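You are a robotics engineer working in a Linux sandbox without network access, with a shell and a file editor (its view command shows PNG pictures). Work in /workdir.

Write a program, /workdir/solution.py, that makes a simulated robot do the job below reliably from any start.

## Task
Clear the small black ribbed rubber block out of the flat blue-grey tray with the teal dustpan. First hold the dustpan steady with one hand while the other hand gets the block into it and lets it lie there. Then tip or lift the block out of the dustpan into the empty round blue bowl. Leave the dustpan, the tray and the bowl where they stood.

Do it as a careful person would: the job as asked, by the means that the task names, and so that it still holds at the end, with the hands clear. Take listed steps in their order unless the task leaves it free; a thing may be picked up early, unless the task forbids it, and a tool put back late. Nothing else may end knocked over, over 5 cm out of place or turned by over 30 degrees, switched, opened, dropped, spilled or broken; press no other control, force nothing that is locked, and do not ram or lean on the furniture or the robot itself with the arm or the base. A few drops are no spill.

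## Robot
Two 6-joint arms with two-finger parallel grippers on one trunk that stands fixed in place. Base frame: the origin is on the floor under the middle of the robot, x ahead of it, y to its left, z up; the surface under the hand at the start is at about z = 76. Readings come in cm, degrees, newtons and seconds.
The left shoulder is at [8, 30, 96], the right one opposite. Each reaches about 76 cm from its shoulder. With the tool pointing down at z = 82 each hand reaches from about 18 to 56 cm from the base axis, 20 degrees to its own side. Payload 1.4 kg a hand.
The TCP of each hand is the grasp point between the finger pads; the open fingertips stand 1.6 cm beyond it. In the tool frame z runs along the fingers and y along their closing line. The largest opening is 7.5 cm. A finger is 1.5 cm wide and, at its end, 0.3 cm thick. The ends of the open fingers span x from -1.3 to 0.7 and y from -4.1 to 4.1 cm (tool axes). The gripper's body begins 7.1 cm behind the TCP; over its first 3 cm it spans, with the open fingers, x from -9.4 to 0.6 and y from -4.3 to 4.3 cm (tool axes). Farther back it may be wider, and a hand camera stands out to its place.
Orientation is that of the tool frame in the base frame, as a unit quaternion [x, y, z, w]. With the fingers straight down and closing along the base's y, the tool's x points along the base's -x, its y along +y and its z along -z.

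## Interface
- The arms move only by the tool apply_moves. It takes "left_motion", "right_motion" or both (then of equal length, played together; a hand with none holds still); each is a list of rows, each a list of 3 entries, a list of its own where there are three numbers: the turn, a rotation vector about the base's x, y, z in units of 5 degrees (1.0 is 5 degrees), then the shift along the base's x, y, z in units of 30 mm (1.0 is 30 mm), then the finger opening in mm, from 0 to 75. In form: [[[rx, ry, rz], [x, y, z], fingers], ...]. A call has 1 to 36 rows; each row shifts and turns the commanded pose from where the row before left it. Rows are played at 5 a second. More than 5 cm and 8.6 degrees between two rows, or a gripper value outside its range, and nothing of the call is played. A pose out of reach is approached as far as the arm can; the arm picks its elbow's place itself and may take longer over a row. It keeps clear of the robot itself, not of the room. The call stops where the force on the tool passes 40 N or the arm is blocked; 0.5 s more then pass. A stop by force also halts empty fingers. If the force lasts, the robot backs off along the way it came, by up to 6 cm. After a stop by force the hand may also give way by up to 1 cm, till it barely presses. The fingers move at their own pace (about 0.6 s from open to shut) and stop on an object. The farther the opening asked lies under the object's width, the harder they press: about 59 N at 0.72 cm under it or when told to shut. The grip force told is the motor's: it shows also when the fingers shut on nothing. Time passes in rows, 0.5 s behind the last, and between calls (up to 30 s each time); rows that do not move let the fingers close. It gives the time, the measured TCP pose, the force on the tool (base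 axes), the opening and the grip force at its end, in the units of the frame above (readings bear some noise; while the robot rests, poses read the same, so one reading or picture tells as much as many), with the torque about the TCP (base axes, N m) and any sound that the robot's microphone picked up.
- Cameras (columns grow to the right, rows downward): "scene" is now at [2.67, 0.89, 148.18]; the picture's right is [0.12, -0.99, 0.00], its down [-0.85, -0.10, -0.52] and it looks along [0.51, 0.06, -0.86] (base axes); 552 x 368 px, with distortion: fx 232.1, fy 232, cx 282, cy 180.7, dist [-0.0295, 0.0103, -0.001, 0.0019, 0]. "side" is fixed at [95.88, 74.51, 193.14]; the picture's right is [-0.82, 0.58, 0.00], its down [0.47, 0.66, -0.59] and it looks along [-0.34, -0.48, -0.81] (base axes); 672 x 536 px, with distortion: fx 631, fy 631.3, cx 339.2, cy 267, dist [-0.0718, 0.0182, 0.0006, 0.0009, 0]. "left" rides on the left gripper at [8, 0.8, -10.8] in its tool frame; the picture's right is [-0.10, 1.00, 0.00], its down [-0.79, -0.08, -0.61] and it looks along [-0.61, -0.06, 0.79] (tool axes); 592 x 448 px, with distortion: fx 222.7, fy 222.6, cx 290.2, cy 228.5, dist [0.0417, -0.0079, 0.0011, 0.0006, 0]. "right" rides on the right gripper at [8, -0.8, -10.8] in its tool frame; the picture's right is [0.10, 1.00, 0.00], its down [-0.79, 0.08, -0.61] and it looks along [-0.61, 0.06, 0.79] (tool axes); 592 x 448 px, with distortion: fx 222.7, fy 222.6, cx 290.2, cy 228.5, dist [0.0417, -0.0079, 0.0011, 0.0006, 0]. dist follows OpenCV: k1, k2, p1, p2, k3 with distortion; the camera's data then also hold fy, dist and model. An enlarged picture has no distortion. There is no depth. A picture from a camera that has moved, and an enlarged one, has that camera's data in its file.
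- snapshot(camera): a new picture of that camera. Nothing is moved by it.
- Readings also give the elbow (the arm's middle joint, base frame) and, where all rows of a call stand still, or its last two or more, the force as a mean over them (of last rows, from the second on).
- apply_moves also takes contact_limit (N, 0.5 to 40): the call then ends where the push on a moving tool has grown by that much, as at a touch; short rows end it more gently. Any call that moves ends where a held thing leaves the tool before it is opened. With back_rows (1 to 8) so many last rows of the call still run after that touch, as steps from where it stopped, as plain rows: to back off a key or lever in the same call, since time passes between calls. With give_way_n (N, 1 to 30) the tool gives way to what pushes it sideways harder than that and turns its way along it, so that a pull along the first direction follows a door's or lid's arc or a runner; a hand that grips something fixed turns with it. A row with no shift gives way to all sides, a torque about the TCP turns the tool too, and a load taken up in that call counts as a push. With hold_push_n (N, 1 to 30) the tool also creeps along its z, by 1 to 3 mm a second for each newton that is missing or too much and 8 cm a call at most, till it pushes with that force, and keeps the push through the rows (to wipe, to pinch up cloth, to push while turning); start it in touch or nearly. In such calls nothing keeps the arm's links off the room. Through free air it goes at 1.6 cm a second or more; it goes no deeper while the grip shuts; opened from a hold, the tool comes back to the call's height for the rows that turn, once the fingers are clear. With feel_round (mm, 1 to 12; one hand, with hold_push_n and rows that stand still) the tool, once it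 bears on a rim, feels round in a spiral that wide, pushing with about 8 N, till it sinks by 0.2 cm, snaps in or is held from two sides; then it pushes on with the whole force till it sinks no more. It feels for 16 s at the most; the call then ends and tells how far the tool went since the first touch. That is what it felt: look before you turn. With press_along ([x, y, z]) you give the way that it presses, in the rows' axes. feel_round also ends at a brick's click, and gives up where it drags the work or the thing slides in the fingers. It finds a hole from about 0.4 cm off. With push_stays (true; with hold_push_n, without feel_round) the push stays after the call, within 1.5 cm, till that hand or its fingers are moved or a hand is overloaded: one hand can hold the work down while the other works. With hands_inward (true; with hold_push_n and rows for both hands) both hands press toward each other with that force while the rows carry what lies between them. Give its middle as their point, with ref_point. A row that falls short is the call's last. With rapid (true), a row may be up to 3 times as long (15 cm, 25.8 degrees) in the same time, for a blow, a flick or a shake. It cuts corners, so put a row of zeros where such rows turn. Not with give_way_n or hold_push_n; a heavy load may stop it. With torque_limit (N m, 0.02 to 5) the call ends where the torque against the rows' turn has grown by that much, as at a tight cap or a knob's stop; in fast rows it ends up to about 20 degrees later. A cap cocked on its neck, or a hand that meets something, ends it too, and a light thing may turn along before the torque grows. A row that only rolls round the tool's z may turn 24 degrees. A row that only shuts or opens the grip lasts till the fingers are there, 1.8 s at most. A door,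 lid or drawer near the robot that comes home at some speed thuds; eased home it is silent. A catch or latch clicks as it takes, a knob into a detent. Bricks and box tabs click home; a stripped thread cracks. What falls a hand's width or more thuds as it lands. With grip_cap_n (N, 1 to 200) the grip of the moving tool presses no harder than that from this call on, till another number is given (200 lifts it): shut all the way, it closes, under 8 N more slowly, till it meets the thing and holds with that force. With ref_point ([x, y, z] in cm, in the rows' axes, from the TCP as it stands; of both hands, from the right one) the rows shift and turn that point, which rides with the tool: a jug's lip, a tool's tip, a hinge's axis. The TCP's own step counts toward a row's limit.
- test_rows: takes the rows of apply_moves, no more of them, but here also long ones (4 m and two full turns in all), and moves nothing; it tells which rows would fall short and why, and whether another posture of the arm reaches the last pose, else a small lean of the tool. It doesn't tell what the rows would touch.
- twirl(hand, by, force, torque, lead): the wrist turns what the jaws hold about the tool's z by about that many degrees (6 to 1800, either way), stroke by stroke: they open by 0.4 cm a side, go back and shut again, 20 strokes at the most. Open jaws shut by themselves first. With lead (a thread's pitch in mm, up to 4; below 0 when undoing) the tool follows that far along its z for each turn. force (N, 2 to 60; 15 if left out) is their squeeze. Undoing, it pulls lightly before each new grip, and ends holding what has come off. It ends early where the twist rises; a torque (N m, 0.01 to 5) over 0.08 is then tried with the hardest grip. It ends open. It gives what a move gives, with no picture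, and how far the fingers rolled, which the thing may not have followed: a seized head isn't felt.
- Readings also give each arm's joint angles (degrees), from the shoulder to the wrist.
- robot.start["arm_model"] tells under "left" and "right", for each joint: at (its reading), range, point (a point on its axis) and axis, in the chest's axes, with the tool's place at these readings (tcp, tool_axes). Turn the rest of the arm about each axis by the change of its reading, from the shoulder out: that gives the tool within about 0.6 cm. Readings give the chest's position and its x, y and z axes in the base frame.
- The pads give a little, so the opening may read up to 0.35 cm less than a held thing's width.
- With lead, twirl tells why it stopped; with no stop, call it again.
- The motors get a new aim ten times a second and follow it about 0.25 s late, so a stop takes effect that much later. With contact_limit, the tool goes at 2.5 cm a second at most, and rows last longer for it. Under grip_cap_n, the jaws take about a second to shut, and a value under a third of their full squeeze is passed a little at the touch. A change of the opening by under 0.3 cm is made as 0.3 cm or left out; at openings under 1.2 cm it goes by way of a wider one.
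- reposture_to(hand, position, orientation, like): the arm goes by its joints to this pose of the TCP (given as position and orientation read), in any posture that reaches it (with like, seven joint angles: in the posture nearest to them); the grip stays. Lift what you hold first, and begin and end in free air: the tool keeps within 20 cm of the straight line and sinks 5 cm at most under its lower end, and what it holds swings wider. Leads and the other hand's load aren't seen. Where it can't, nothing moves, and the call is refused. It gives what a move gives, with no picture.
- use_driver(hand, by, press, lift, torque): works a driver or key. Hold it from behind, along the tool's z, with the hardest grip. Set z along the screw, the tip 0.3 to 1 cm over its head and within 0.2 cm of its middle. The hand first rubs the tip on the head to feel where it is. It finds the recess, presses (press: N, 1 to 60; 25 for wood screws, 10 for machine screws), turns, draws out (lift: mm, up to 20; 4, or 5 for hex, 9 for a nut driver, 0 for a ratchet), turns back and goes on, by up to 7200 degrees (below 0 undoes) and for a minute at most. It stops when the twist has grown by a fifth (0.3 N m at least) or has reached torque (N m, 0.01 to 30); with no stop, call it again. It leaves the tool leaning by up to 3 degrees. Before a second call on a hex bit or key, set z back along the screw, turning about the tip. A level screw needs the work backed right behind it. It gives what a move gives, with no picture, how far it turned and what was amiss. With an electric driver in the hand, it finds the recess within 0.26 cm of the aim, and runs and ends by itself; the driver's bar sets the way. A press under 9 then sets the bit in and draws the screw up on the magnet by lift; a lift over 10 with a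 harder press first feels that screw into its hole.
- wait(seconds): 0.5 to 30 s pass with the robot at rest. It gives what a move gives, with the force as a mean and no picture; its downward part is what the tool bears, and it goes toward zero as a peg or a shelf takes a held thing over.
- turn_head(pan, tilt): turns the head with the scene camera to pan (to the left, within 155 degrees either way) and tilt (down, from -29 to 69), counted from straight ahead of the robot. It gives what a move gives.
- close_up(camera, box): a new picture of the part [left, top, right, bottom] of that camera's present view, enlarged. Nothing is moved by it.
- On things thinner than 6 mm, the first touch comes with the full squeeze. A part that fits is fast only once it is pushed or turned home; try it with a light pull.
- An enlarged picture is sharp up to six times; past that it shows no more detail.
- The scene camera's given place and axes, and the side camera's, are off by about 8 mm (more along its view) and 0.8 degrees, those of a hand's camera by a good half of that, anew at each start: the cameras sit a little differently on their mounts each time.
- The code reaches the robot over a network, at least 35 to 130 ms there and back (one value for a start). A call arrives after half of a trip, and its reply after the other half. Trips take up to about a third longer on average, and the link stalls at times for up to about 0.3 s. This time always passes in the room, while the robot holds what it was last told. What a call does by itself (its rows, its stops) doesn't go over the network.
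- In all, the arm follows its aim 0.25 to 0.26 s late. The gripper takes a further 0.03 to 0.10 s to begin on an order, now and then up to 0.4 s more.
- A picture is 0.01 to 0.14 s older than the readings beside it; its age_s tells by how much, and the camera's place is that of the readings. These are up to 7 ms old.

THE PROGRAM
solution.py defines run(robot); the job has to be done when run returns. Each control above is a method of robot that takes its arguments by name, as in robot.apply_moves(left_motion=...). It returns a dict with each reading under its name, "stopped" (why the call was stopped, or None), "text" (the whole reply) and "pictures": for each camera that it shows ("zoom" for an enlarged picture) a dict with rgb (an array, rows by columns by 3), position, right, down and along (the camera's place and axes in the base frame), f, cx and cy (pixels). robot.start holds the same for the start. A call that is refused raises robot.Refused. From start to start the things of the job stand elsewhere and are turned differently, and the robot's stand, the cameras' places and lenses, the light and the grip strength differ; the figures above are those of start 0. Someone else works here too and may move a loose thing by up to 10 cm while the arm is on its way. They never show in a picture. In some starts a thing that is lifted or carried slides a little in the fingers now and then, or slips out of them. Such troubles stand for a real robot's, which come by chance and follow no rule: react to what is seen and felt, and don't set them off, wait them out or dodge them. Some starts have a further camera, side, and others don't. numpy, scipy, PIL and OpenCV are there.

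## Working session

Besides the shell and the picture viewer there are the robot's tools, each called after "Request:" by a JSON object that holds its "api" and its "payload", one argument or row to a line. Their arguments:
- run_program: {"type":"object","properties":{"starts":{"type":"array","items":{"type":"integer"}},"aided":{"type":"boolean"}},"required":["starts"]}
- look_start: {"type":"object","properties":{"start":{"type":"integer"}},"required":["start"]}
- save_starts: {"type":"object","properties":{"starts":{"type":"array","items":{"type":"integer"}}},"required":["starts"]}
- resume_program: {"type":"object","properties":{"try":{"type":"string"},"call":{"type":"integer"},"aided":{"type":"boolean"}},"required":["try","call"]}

Start 0 reads:
t: 0.0
left_position: [39.74, 30.09, 88.57]
left_orientation: [-0.001, 1.0, -0.004, 0.001]
left_ft_force: [-0.5, 0.9, 0.3]
left_ft_torque: [0.01, -0.01, 0.01]
left_width: 7.49
left_grip_force: 0.1
left_joint angles: [-0.3, 26.7, 0.0, 93.2, 60.0, 89.6, -0.2]
left_elbow: [19.89, 30.1, 119.61]
right_position: [39.39, -30.26, 88.47]
right_orientation: [-0.001, 1.0, -0.004, -0.007]
right_ft_force: [-0.4, 0.1, -0.2]
right_ft_torque: [0.0, -0.02, 0.02]
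right_width: 7.49
right_grip_force: 0.0
right_joint angles: [-0.2, 26.8, 0.0, 93.4, 60.6, 90.4, -0.3]
right_elbow: [19.9, -29.98, 119.6]
chest position: [-0.0, -0.0, 96.0]
chest axes: [[1.0, 0.0, 0.0], [0.0, 1.0, 0.0], [0.0, 0.0, 1.0]]
head pan, tilt: [7.0, 59.0]
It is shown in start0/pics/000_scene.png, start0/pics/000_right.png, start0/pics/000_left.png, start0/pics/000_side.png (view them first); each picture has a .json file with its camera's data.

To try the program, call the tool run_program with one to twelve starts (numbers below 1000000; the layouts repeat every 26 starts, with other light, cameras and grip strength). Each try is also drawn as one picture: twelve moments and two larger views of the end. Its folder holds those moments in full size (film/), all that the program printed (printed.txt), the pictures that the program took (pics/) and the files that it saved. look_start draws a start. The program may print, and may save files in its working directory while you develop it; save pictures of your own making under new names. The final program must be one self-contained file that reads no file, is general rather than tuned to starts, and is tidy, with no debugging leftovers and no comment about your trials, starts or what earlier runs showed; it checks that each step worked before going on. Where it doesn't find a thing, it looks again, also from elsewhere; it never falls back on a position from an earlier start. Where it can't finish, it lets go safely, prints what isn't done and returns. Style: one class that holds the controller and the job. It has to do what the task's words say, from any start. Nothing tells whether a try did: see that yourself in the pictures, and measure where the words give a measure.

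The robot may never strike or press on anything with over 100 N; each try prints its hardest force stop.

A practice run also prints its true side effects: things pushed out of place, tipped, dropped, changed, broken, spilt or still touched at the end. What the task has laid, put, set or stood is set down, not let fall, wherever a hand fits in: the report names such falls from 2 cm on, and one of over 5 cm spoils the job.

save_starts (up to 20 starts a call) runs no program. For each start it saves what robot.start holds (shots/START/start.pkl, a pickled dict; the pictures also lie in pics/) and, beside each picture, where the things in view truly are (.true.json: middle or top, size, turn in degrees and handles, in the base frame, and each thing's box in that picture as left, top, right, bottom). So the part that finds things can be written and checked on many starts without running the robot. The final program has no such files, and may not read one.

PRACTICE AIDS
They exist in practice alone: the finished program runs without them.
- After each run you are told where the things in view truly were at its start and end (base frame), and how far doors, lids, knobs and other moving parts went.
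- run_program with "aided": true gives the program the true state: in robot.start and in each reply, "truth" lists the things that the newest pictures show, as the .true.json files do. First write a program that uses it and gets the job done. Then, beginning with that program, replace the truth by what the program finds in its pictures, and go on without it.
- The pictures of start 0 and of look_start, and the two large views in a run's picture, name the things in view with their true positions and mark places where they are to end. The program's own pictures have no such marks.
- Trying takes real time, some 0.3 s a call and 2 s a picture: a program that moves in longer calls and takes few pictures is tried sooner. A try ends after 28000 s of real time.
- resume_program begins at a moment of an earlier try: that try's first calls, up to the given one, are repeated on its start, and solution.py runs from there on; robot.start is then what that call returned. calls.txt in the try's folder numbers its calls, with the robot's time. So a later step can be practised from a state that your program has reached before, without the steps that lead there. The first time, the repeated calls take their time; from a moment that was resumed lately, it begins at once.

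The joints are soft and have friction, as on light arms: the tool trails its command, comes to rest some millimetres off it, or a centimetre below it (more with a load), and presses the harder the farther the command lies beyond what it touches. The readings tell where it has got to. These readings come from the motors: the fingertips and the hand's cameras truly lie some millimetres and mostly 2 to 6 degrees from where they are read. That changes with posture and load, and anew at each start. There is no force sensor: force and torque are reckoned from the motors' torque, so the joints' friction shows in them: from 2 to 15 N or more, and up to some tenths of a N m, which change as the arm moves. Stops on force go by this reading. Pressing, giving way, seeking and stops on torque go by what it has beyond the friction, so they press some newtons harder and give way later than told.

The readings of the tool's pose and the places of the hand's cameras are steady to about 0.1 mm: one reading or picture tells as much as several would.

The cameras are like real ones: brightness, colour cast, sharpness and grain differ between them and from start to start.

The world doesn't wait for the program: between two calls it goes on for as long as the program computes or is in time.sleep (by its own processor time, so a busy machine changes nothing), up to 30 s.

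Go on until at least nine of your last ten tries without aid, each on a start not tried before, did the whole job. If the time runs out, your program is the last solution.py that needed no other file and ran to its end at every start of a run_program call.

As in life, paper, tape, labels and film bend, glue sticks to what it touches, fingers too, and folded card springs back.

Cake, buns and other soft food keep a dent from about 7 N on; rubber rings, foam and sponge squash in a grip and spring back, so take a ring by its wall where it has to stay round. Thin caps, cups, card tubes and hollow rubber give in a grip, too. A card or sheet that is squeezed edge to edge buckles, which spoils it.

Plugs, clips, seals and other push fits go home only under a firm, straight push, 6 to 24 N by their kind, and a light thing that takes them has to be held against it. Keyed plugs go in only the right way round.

```bash
cd /workdir; ls -laR . | head -50; for f in start0/pics/*.json; do echo $f; cat $f; echo; done; nproc; python3 -V; pip list 2>/dev/null
```

```text
.:
total 16
drwxr-xr-x  4 agent agent 4096 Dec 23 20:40 .
drwxr-xr-x 22 root  root  4096 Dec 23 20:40 ..
drwxr-xr-x  2 agent agent 4096 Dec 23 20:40 pics
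drwxr-xr-x  3 agent agent 4096 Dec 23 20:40 start0

./pics:
total 8
drwxr-xr-x 2 agent agent 4096 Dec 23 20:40 .
drwxr-xr-x 4 agent agent 4096 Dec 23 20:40 ..

./start0:
total 12
drwxr-xr-x 3 agent agent 4096 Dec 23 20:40 .
drwxr-xr-x 4 agent agent 4096 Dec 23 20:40 ..
drwxr-xr-x 2 agent agent 4096 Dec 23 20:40 pics

./start0/pics:
total 1504
drwxr-xr-x 2 agent agent   4096 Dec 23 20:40 .
drwxr-xr-x 3 agent agent   4096 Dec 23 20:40 ..
-rw-r--r-- 1 agent agent    274 Jan  1  1970 000_left.json
-rw-r--r-- 1 agent agent 380985 Jan  1  1970 000_left.png
-rw-r--r-- 1 agent agent    273 Jan  1  1970 000_right.json
-rw-r--r-- 1 agent agent 354511 Jan  1  1970 000_right.png
-rw-r--r-- 1 agent agent    271 Jan  1  1970 000_scene.json
-rw-r--r-- 1 agent agent 314745 Jan  1  1970 000_scene.png
-rw-r--r-- 1 agent agent    274 Jan  1  1970 000_side.json
-rw-r--r-- 1 agent agent 455229 Jan  1  1970 000_side.png
start0/pics/000_left.json
{"position": [31.8, 31.07, 99.25], "right": [0.0958, 0.9954, -0.0095], "down": [0.7862, -0.0698, 0.6141], "along": [0.6106, -0.0662, -0.7891], "f": 222.7, "cx": 290.2, "cy": 228.5, "fy": 222.6, "dist": [0.0417, -0.0079, 0.0011, 0.0006, 0], "model": "radial", "age_s": 0.035}
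start0/pics/000_right.json
{"position": [31.55, -30.91, 99.35], "right": [-0.0993, 0.995, -0.0083], "down": [0.7955, 0.0844, 0.6002], "along": [0.5979, 0.053, -0.7998], "f": 222.7, "cx": 290.2, "cy": 228.5, "fy": 222.6, "dist": [0.0417, -0.0079, 0.0011, 0.0006, 0], "model": "radial", "age_s": 0.025}
start0/pics/000_scene.json
{"position": [2.67, 0.89, 148.18], "right": [0.1221, -0.9925, 0.0], "down": [-0.8506, -0.1046, -0.5154], "along": [0.5115, 0.0629, -0.857], "f": 232.1, "cx": 282.0, "cy": 180.7, "fy": 232.0, "dist": [-0.0295, 0.0103, -0.001, 0.0019, 0], "model": "radial", "age_s": 0.032}
start0/pics/000_side.json
{"position": [95.88, 74.51, 193.14], "right": [-0.8166, 0.5772, 0.0], "down": [0.4661, 0.6595, -0.5897], "along": [-0.3404, -0.4816, -0.8076], "f": 631.0, "cx": 339.2, "cy": 267.0, "fy": 631.3, "dist": [-0.0718, 0.0182, 0.0006, 0.0009, 0], "model": "radial", "age_s": 0.016}
2
Python 3.13.15
```

View /workdir/start0/pics/000_scene.png

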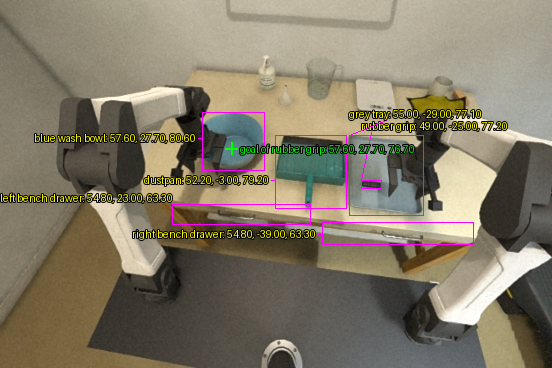

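View /workdir/start0/pics/000_right.png

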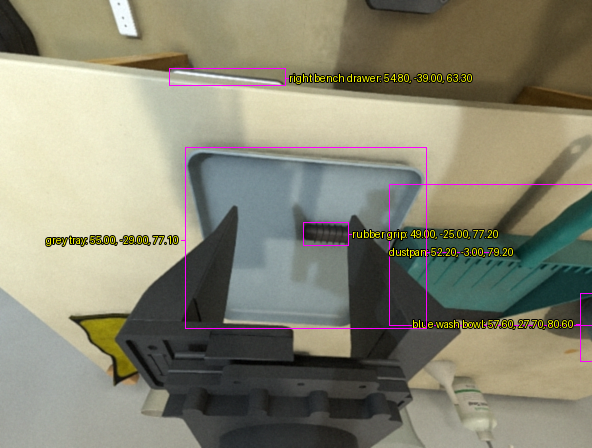

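View /workdir/start0/pics/000_left.png

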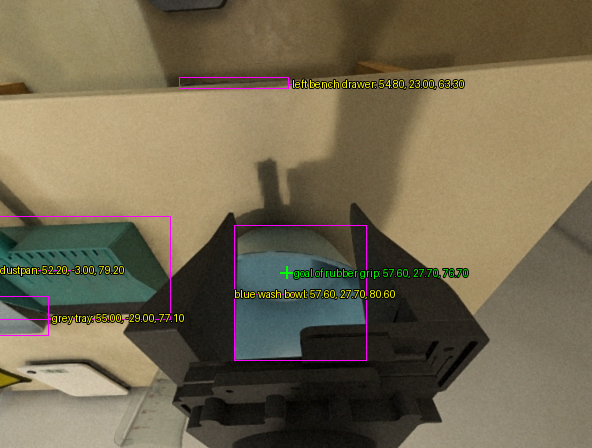

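View /workdir/start0/pics/000_side.png

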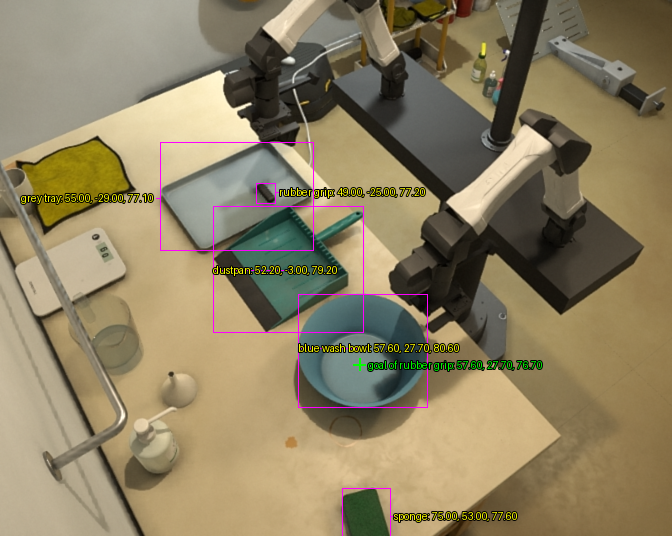

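Request:
{"api": "save_starts", "payload": {
  "starts": [0,1,2,3,4,5,6,7,8,9,10,11,12,13,14,15,16,17,18,19]
}}

```text
shots/0: start.pkl, pics/000_scene.true.json, pics/000_right.true.json, pics/000_left.true.json, pics/000_side.true.json
shots/1: start.pkl, pics/000_scene.true.json, pics/000_right.true.json, pics/000_left.true.json, pics/000_side.true.json
shots/2: start.pkl, pics/000_scene.true.json, pics/000_right.true.json, pics/000_left.true.json, pics/000_side.true.json
shots/3: start.pkl, pics/000_scene.true.json, pics/000_right.true.json, pics/000_left.true.json, pics/000_side.true.json
shots/4: start.pkl, pics/000_scene.true.json, pics/000_right.true.json, pics/000_left.true.json, pics/000_side.true.json
shots/5: start.pkl, pics/000_scene.true.json, pics/000_right.true.json, pics/000_left.true.json, pics/000_side.true.json
shots/6: start.pkl, pics/000_scene.true.json, pics/000_right.true.json, pics/000_left.true.json, pics/000_side.true.json
shots/7: start.pkl, pics/000_scene.true.json, pics/000_right.true.json, pics/000_left.true.json, pics/000_side.true.json
shots/8: start.pkl, pics/000_scene.true.json, pics/000_right.true.json, pics/000_left.true.json, pics/000_side.true.json
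shots/9: start.pkl, pics/000_scene.true.json, pics/000_right.true.json, pics/000_left.true.json, pics/000_side.true.json
shots/10: start.pkl, pics/000_scene.true.json, pics/000_right.true.json, pics/000_left.true.json, pics/000_side.true.json
shots/11: start.pkl, pics/000_scene.true.json, pics/000_right.true.json, pics/000_left.true.json, pics/000_side.true.json
shots/12: start.pkl, pics/000_scene.true.json, pics/000_right.true.json, pics/000_left.true.json, pics/000_side.true.json
shots/13: start.pkl, pics/000_scene.true.json, pics/000_right.true.json, pics/000_left.true.json, pics/000_side.true.json
shots/14: start.pkl, pics/000_scene.true.json, pics/000_right.true.json, pics/000_left.true.json, pics/000_side.true.json
shots/15: start.pkl, pics/000_scene.true.json, pics/000_right.true.json, pics/000_left.true.json, pics/000_side.true.json
shots/16: start.pkl, pics/000_scene.true.json, pics/000_right.true.json, pics/000_left.true.json, pics/000_side.true.json
shots/17: start.pkl, pics/000_scene.true.json, pics/000_right.true.json, pics/000_left.true.json, pics/000_side.true.json
shots/18: start.pkl, pics/000_scene.true.json, pics/000_right.true.json, pics/000_left.true.json, pics/000_side.true.json
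shots/19: start.pkl, pics/000_scene.true.json, pics/000_right.true.json, pics/000_left.true.json, pics/000_side.true.json
```

Request:
{"api": "save_starts", "payload": {
  "starts": [20,21,22,23,24,25]
}}

```text
shots/20: start.pkl, pics/000_scene.true.json, pics/000_right.true.json, pics/000_left.true.json, pics/000_side.true.json
shots/21: start.pkl, pics/000_scene.true.json, pics/000_right.true.json, pics/000_left.true.json, pics/000_side.true.json
shots/22: start.pkl, pics/000_scene.true.json, pics/000_right.true.json, pics/000_left.true.json, pics/000_side.true.json
shots/23: start.pkl, pics/000_scene.true.json, pics/000_right.true.json, pics/000_left.true.json, pics/000_side.true.json
shots/24: start.pkl, pics/000_scene.true.json, pics/000_right.true.json, pics/000_left.true.json, pics/000_side.true.json
shots/25: start.pkl, pics/000_scene.true.json, pics/000_right.true.json, pics/000_left.true.json, pics/000_side.true.json
```

```bash
cd /workdir; ls shots/0 shots/0/pics; cat shots/0/pics/000_scene.true.json; echo; cat shots/0/pics/000_side.true.json; python3 -c "
import pickle
d=pickle.load(open('shots/0/start.pkl','rb'))
for k,v in d.items():
    if k=='pictures':
        for c,p in v.items(): print(c,{a:(b if a!='rgb' else b.shape) for a,b in p.items()})
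    else: print(k,repr(v))
"
```

```text
shots/0:
pics
start.pkl

shots/0/pics:
000_left.json
000_left.png
000_left.true.json
000_right.json
000_right.png
000_right.true.json
000_scene.json
000_scene.png
000_scene.true.json
000_side.json
000_side.png
000_side.true.json
{"time_s": 0.0, "things": [{"name": "dustpan", "centre": [52.2, -3.0, 79.2], "size": [34.3, 24.5, 6.4], "yaw": 0.0, "tilt": 0, "foot_top_z": [76.0, 82.4], "handles": [[40.3, -3.0, 80.9]], "box": [275, 135, 346, 208]}, {"name": "rubber grip", "centre": [49.0, -25.0, 77.2], "size": [6.6, 2.1, 1.6], "yaw": -90.0, "tilt": 0, "foot_top_z": [76.4, 78.0], "box": [361, 180, 381, 188]}, {"name": "dustpan", "top": [56.0, -3.0, 76.5], "size": [14.3, 20.2], "yaw": 0.0}, {"name": "blue wash bowl", "centre": [57.6, 27.7, 80.6], "size": [25.2, 24.6, 9.3], "yaw": 148.0, "tilt": 0, "foot_top_z": [76.0, 85.3], "box": [202, 112, 264, 170]}, {"name": "grey tray", "centre": [55.0, -29.0, 77.1], "size": [24.0, 32.0, 2.2], "yaw": -90.0, "tilt": 0, "foot_top_z": [76.0, 78.2], "box": [349, 135, 423, 215]}, {"name": "left bench drawer", "centre": [54.8, 23.0, 63.3], "handles": [[34.9, 23.0, 65.9]], "moves": "slides", "axis": [-1.0, 0.0, 0.0], "now": 0.0, "shut_open": [0.0, 31.0], "box": [172, 204, 310, 224]}, {"name": "right bench drawer", "centre": [54.8, -39.0, 63.3], "handles": [[34.9, -39.0, 65.9]], "moves": "slides", "axis": [-1.0, 0.0, 0.0], "now": 0.0, "shut_open": [0.0, 31.0], "box": [322, 222, 473, 244]}, {"name": "sponge", "centre": [75.0, 53.0, 77.6], "corners": [[76.3, 47.8, 76.3], [79.3, 56.2, 76.3], [73.7, 58.2, 76.3], [70.6, 49.8, 77.7]], "top_z": 79.2}]}
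{"time_s": 0.0, "things": [{"name": "dustpan", "centre": [52.2, -3.0, 79.2], "size": [34.3, 24.5, 6.4], "yaw": 0.0, "tilt": 0, "foot_top_z": [76.0, 82.4], "handles": [[40.3, -3.0, 80.9]], "box": [213, 206, 363, 332]}, {"name": "rubber grip", "centre": [49.0, -25.0, 77.2], "size": [6.6, 2.1, 1.6], "yaw": -90.0, "tilt": 0, "foot_top_z": [76.4, 78.0], "box": [256, 183, 275, 203]}, {"name": "dustpan", "top": [56.0, -3.0, 76.5], "size": [14.3, 20.2], "yaw": 0.0}, {"name": "blue wash bowl", "centre": [57.6, 27.7, 80.6], "size": [25.2, 24.6, 9.3], "yaw": 148.0, "tilt": 0, "foot_top_z": [76.0, 85.3], "box": [298, 294, 427, 407]}, {"name": "grey tray", "centre": [55.0, -29.0, 77.1], "size": [24.0, 32.0, 2.2], "yaw": -90.0, "tilt": 0, "foot_top_z": [76.0, 78.2], "box": [160, 142, 313, 250]}, {"name": "left bench drawer", "centre": [54.8, 23.0, 63.3], "handles": [[34.9, 23.0, 65.9]], "moves": "slides", "axis": [-1.0, 0.0, 0.0], "now": 0.0, "shut_open": [0.0, 31.0]}, {"name": "right bench drawer", "centre": [54.8, -39.0, 63.3], "handles": [[34.9, -39.0, 65.9]], "moves": "slides", "axis": [-1.0, 0.0, 0.0], "now": 0.0, "shut_open": [0.0, 31.0]}, {"name": "sponge", "centre": [75.0, 53.0, 77.6], "corners": [[76.3, 47.8, 76.3], [79.3, 56.2, 76.3], [73.7, 58.2, 76.3], [70.6, 49.8, 77.7]], "top_z": 79.2, "box": [342, 488, 390, 546]}]}stopped None
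text 't: 0.0\nleft_position: [39.74, 30.09, 88.57]\nleft_orientation: [-0.001, 1.0, -0.004, 0.001]\nleft_ft_force: [-0.5, 0.9, 0.3]\nleft_ft_torque: [0.01, -0.01, 0.01]\nleft_width: 7.49\nleft_grip_force: 0.1\nleft_joint angles: [-0.3, 26.7, 0.0, 93.2, 60.0, 89.6, -0.2]\nleft_elbow: [19.89, 30.1, 119.61]\nright_position: [39.39, -30.26, 88.47]\nright_orientation: [-0.001, 1.0, -0.004, -0.007]\nright_ft_force: [-0.4, 0.1, -0.2]\nright_ft_torque: [0.0, -0.02, 0.02]\nright_width: 7.49\nright_grip_force: 0.0\nright_joint angles: [-0.2, 26.8, 0.0, 93.4, 60.6, 90.4, -0.3]\nright_elbow: [19.9, -29.98, 119.6]\nchest position: [-0.0, -0.0, 96.0]\nchest axes: [[1.0, 0.0, 0.0], [0.0, 1.0, 0.0], [0.0, 0.0, 1.0]]\nhead pan, tilt: [7.0, 59.0]'
t 0.0
left_position [39.74, 30.09, 88.57]
left_orientation [-0.001, 1.0, -0.004, 0.001]
left_ft_force [-0.5, 0.9, 0.3]
left_ft_torque [0.01, -0.01, 0.01]
left_width 7.49
left_grip_force 0.1
left_joint angles [-0.3, 26.7, 0.0, 93.2, 60.0, 89.6, -0.2]
left_elbow [19.89, 30.1, 119.61]
right_position [39.39, -30.26, 88.47]
right_orientation [-0.001, 1.0, -0.004, -0.007]
right_ft_force [-0.4, 0.1, -0.2]
right_ft_torque [0.0, -0.02, 0.02]
right_width 7.49
right_grip_force 0.0
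right_joint angles [-0.2, 26.8, 0.0, 93.4, 60.6, 90.4, -0.3]
right_elbow [19.9, -29.98, 119.6]
chest position [-0.0, -0.0, 96.0]
chest axes [[1.0, 0.0, 0.0], [0.0, 1.0, 0.0], [0.0, 0.0, 1.0]]
head pan, tilt [7.0, 59.0]
scene {'position': array([  2.67,   0.89, 148.18]), 'right': array([ 0.1221, -0.9925,  0.    ]), 'down': array([-0.8506, -0.1046, -0.5154]), 'along': array([ 0.5115,  0.0629, -0.857 ]), 'f': 232.1, 'cx': 282.0, 'cy': 180.7, 'fy': 232.0, 'dist': array([-0.0295,  0.0103, -0.001 ,  0.0019,  0.    ]), 'model': 'radial', 'age_s': 0.032, 'rgb': (368, 552, 3)}
right {'position': array([ 31.55, -30.91,  99.35]), 'right': array([-0.0993,  0.995 , -0.0083]), 'down': array([0.7955, 0.0844, 0.6002]), 'along': array([ 0.5979,  0.053 , -0.7998]), 'f': 222.7, 'cx': 290.2, 'cy': 228.5, 'fy': 222.6, 'dist': array([ 0.0417, -0.0079,  0.0011,  0.0006,  0.    ]), 'model': 'radial', 'age_s': 0.025, 'rgb': (448, 592, 3)}
left {'position': array([31.8 , 31.07, 99.25]), 'right': array([ 0.0958,  0.9954, -0.0095]), 'down': array([ 0.7862, -0.0698,  0.6141]), 'along': array([ 0.6106, -0.0662, -0.7891]), 'f': 222.7, 'cx': 290.2, 'cy': 228.5, 'fy': 222.6, 'dist': array([ 0.0417, -0.0079,  0.0011,  0.0006,  0.    ]), 'model': 'radial', 'age_s': 0.035, 'rgb': (448, 592, 3)}
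side {'position': array([ 95.88,  74.51, 193.14]), 'right': array([-0.8166,  0.5772,  0.    ]), 'down': array([ 0.4661,  0.6595, -0.5897]), 'along': array([-0.3404, -0.4816, -0.8076]), 'f': 631.0, 'cx': 339.2, 'cy': 267.0, 'fy': 631.3, 'dist': array([-0.0718,  0.0182,  0.0006,  0.0009,  0.    ]), 'model': 'radial', 'age_s': 0.016, 'rgb': (536, 672, 3)}
arm_model {'left': {'at': [-0.34, 26.68, 0.0, 93.18, 60.01, 89.56, -0.24], 'range': [[-148.0, 173.0], [-88.0, 118.0], [0.0, 0.0], [2.0, 175.0], [-88.0, 88.0], [2.0, 178.0], [-118.0, 118.0]], 'point': [[6.0, 30.0, -4.09], [8.0, 30.01, 0.0], [8.0, 30.01, 0.0], [19.85, 30.08, 23.59], [44.09, 30.22, 16.6], [48.06, 30.25, 9.21], [44.11, 30.2, 5.67]], 'axis': [[0.0, 0.0, -1.0], [-0.0059, 1.0, 0.0], [0.0, 0.0, 0.0], [-0.0059, 1.0, 0.0], [-0.0059, 1.0, 0.0], [1.0, 0.0059, 0.0024], [-0.0024, 0.0077, 1.0]], 'slides': [False, False, False, False, False, False, False], 'tcp': [39.75, 30.09, -7.44], 'tool_axes': [[-1.0, -0.0017, -0.0024], [-0.0017, 1.0, -0.0077], [0.0024, -0.0077, -1.0]]}, 'right': {'at': [-0.19, 26.8, 0.0, 93.36, 60.61, 90.44, -0.31], 'range': [[-148.0, 173.0], [-88.0, 118.0], [0.0, 0.0], [2.0, 175.0], [-88.0, 88.0], [2.0, 178.0], [-118.0, 118.0]], 'point': [[6.0, -30.0, -4.09], [8.0, -30.0, 0.0], [8.0, -30.0, 0.0], [19.9, -30.04, 23.57], [44.1, -30.13, 16.45], [47.95, -30.14, 8.99], [43.95, -30.16, 5.52]], 'axis': [[0.0, 0.0, 1.0], [0.0034, 1.0, 0.0], [0.0, 0.0, 0.0], [0.0034, 1.0, 0.0], [0.0034, 1.0, 0.0], [-0.9999, 0.0034, 0.0134], [-0.0134, -0.0076, -0.9999]], 'slides': [False, False, False, False, False, False, False], 'tcp': [39.38, -30.26, -7.52], 'tool_axes': [[-0.9999, -0.0021, 0.0134], [-0.0022, 1.0, -0.0076], [-0.0134, -0.0076, -0.9999]]}}
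```

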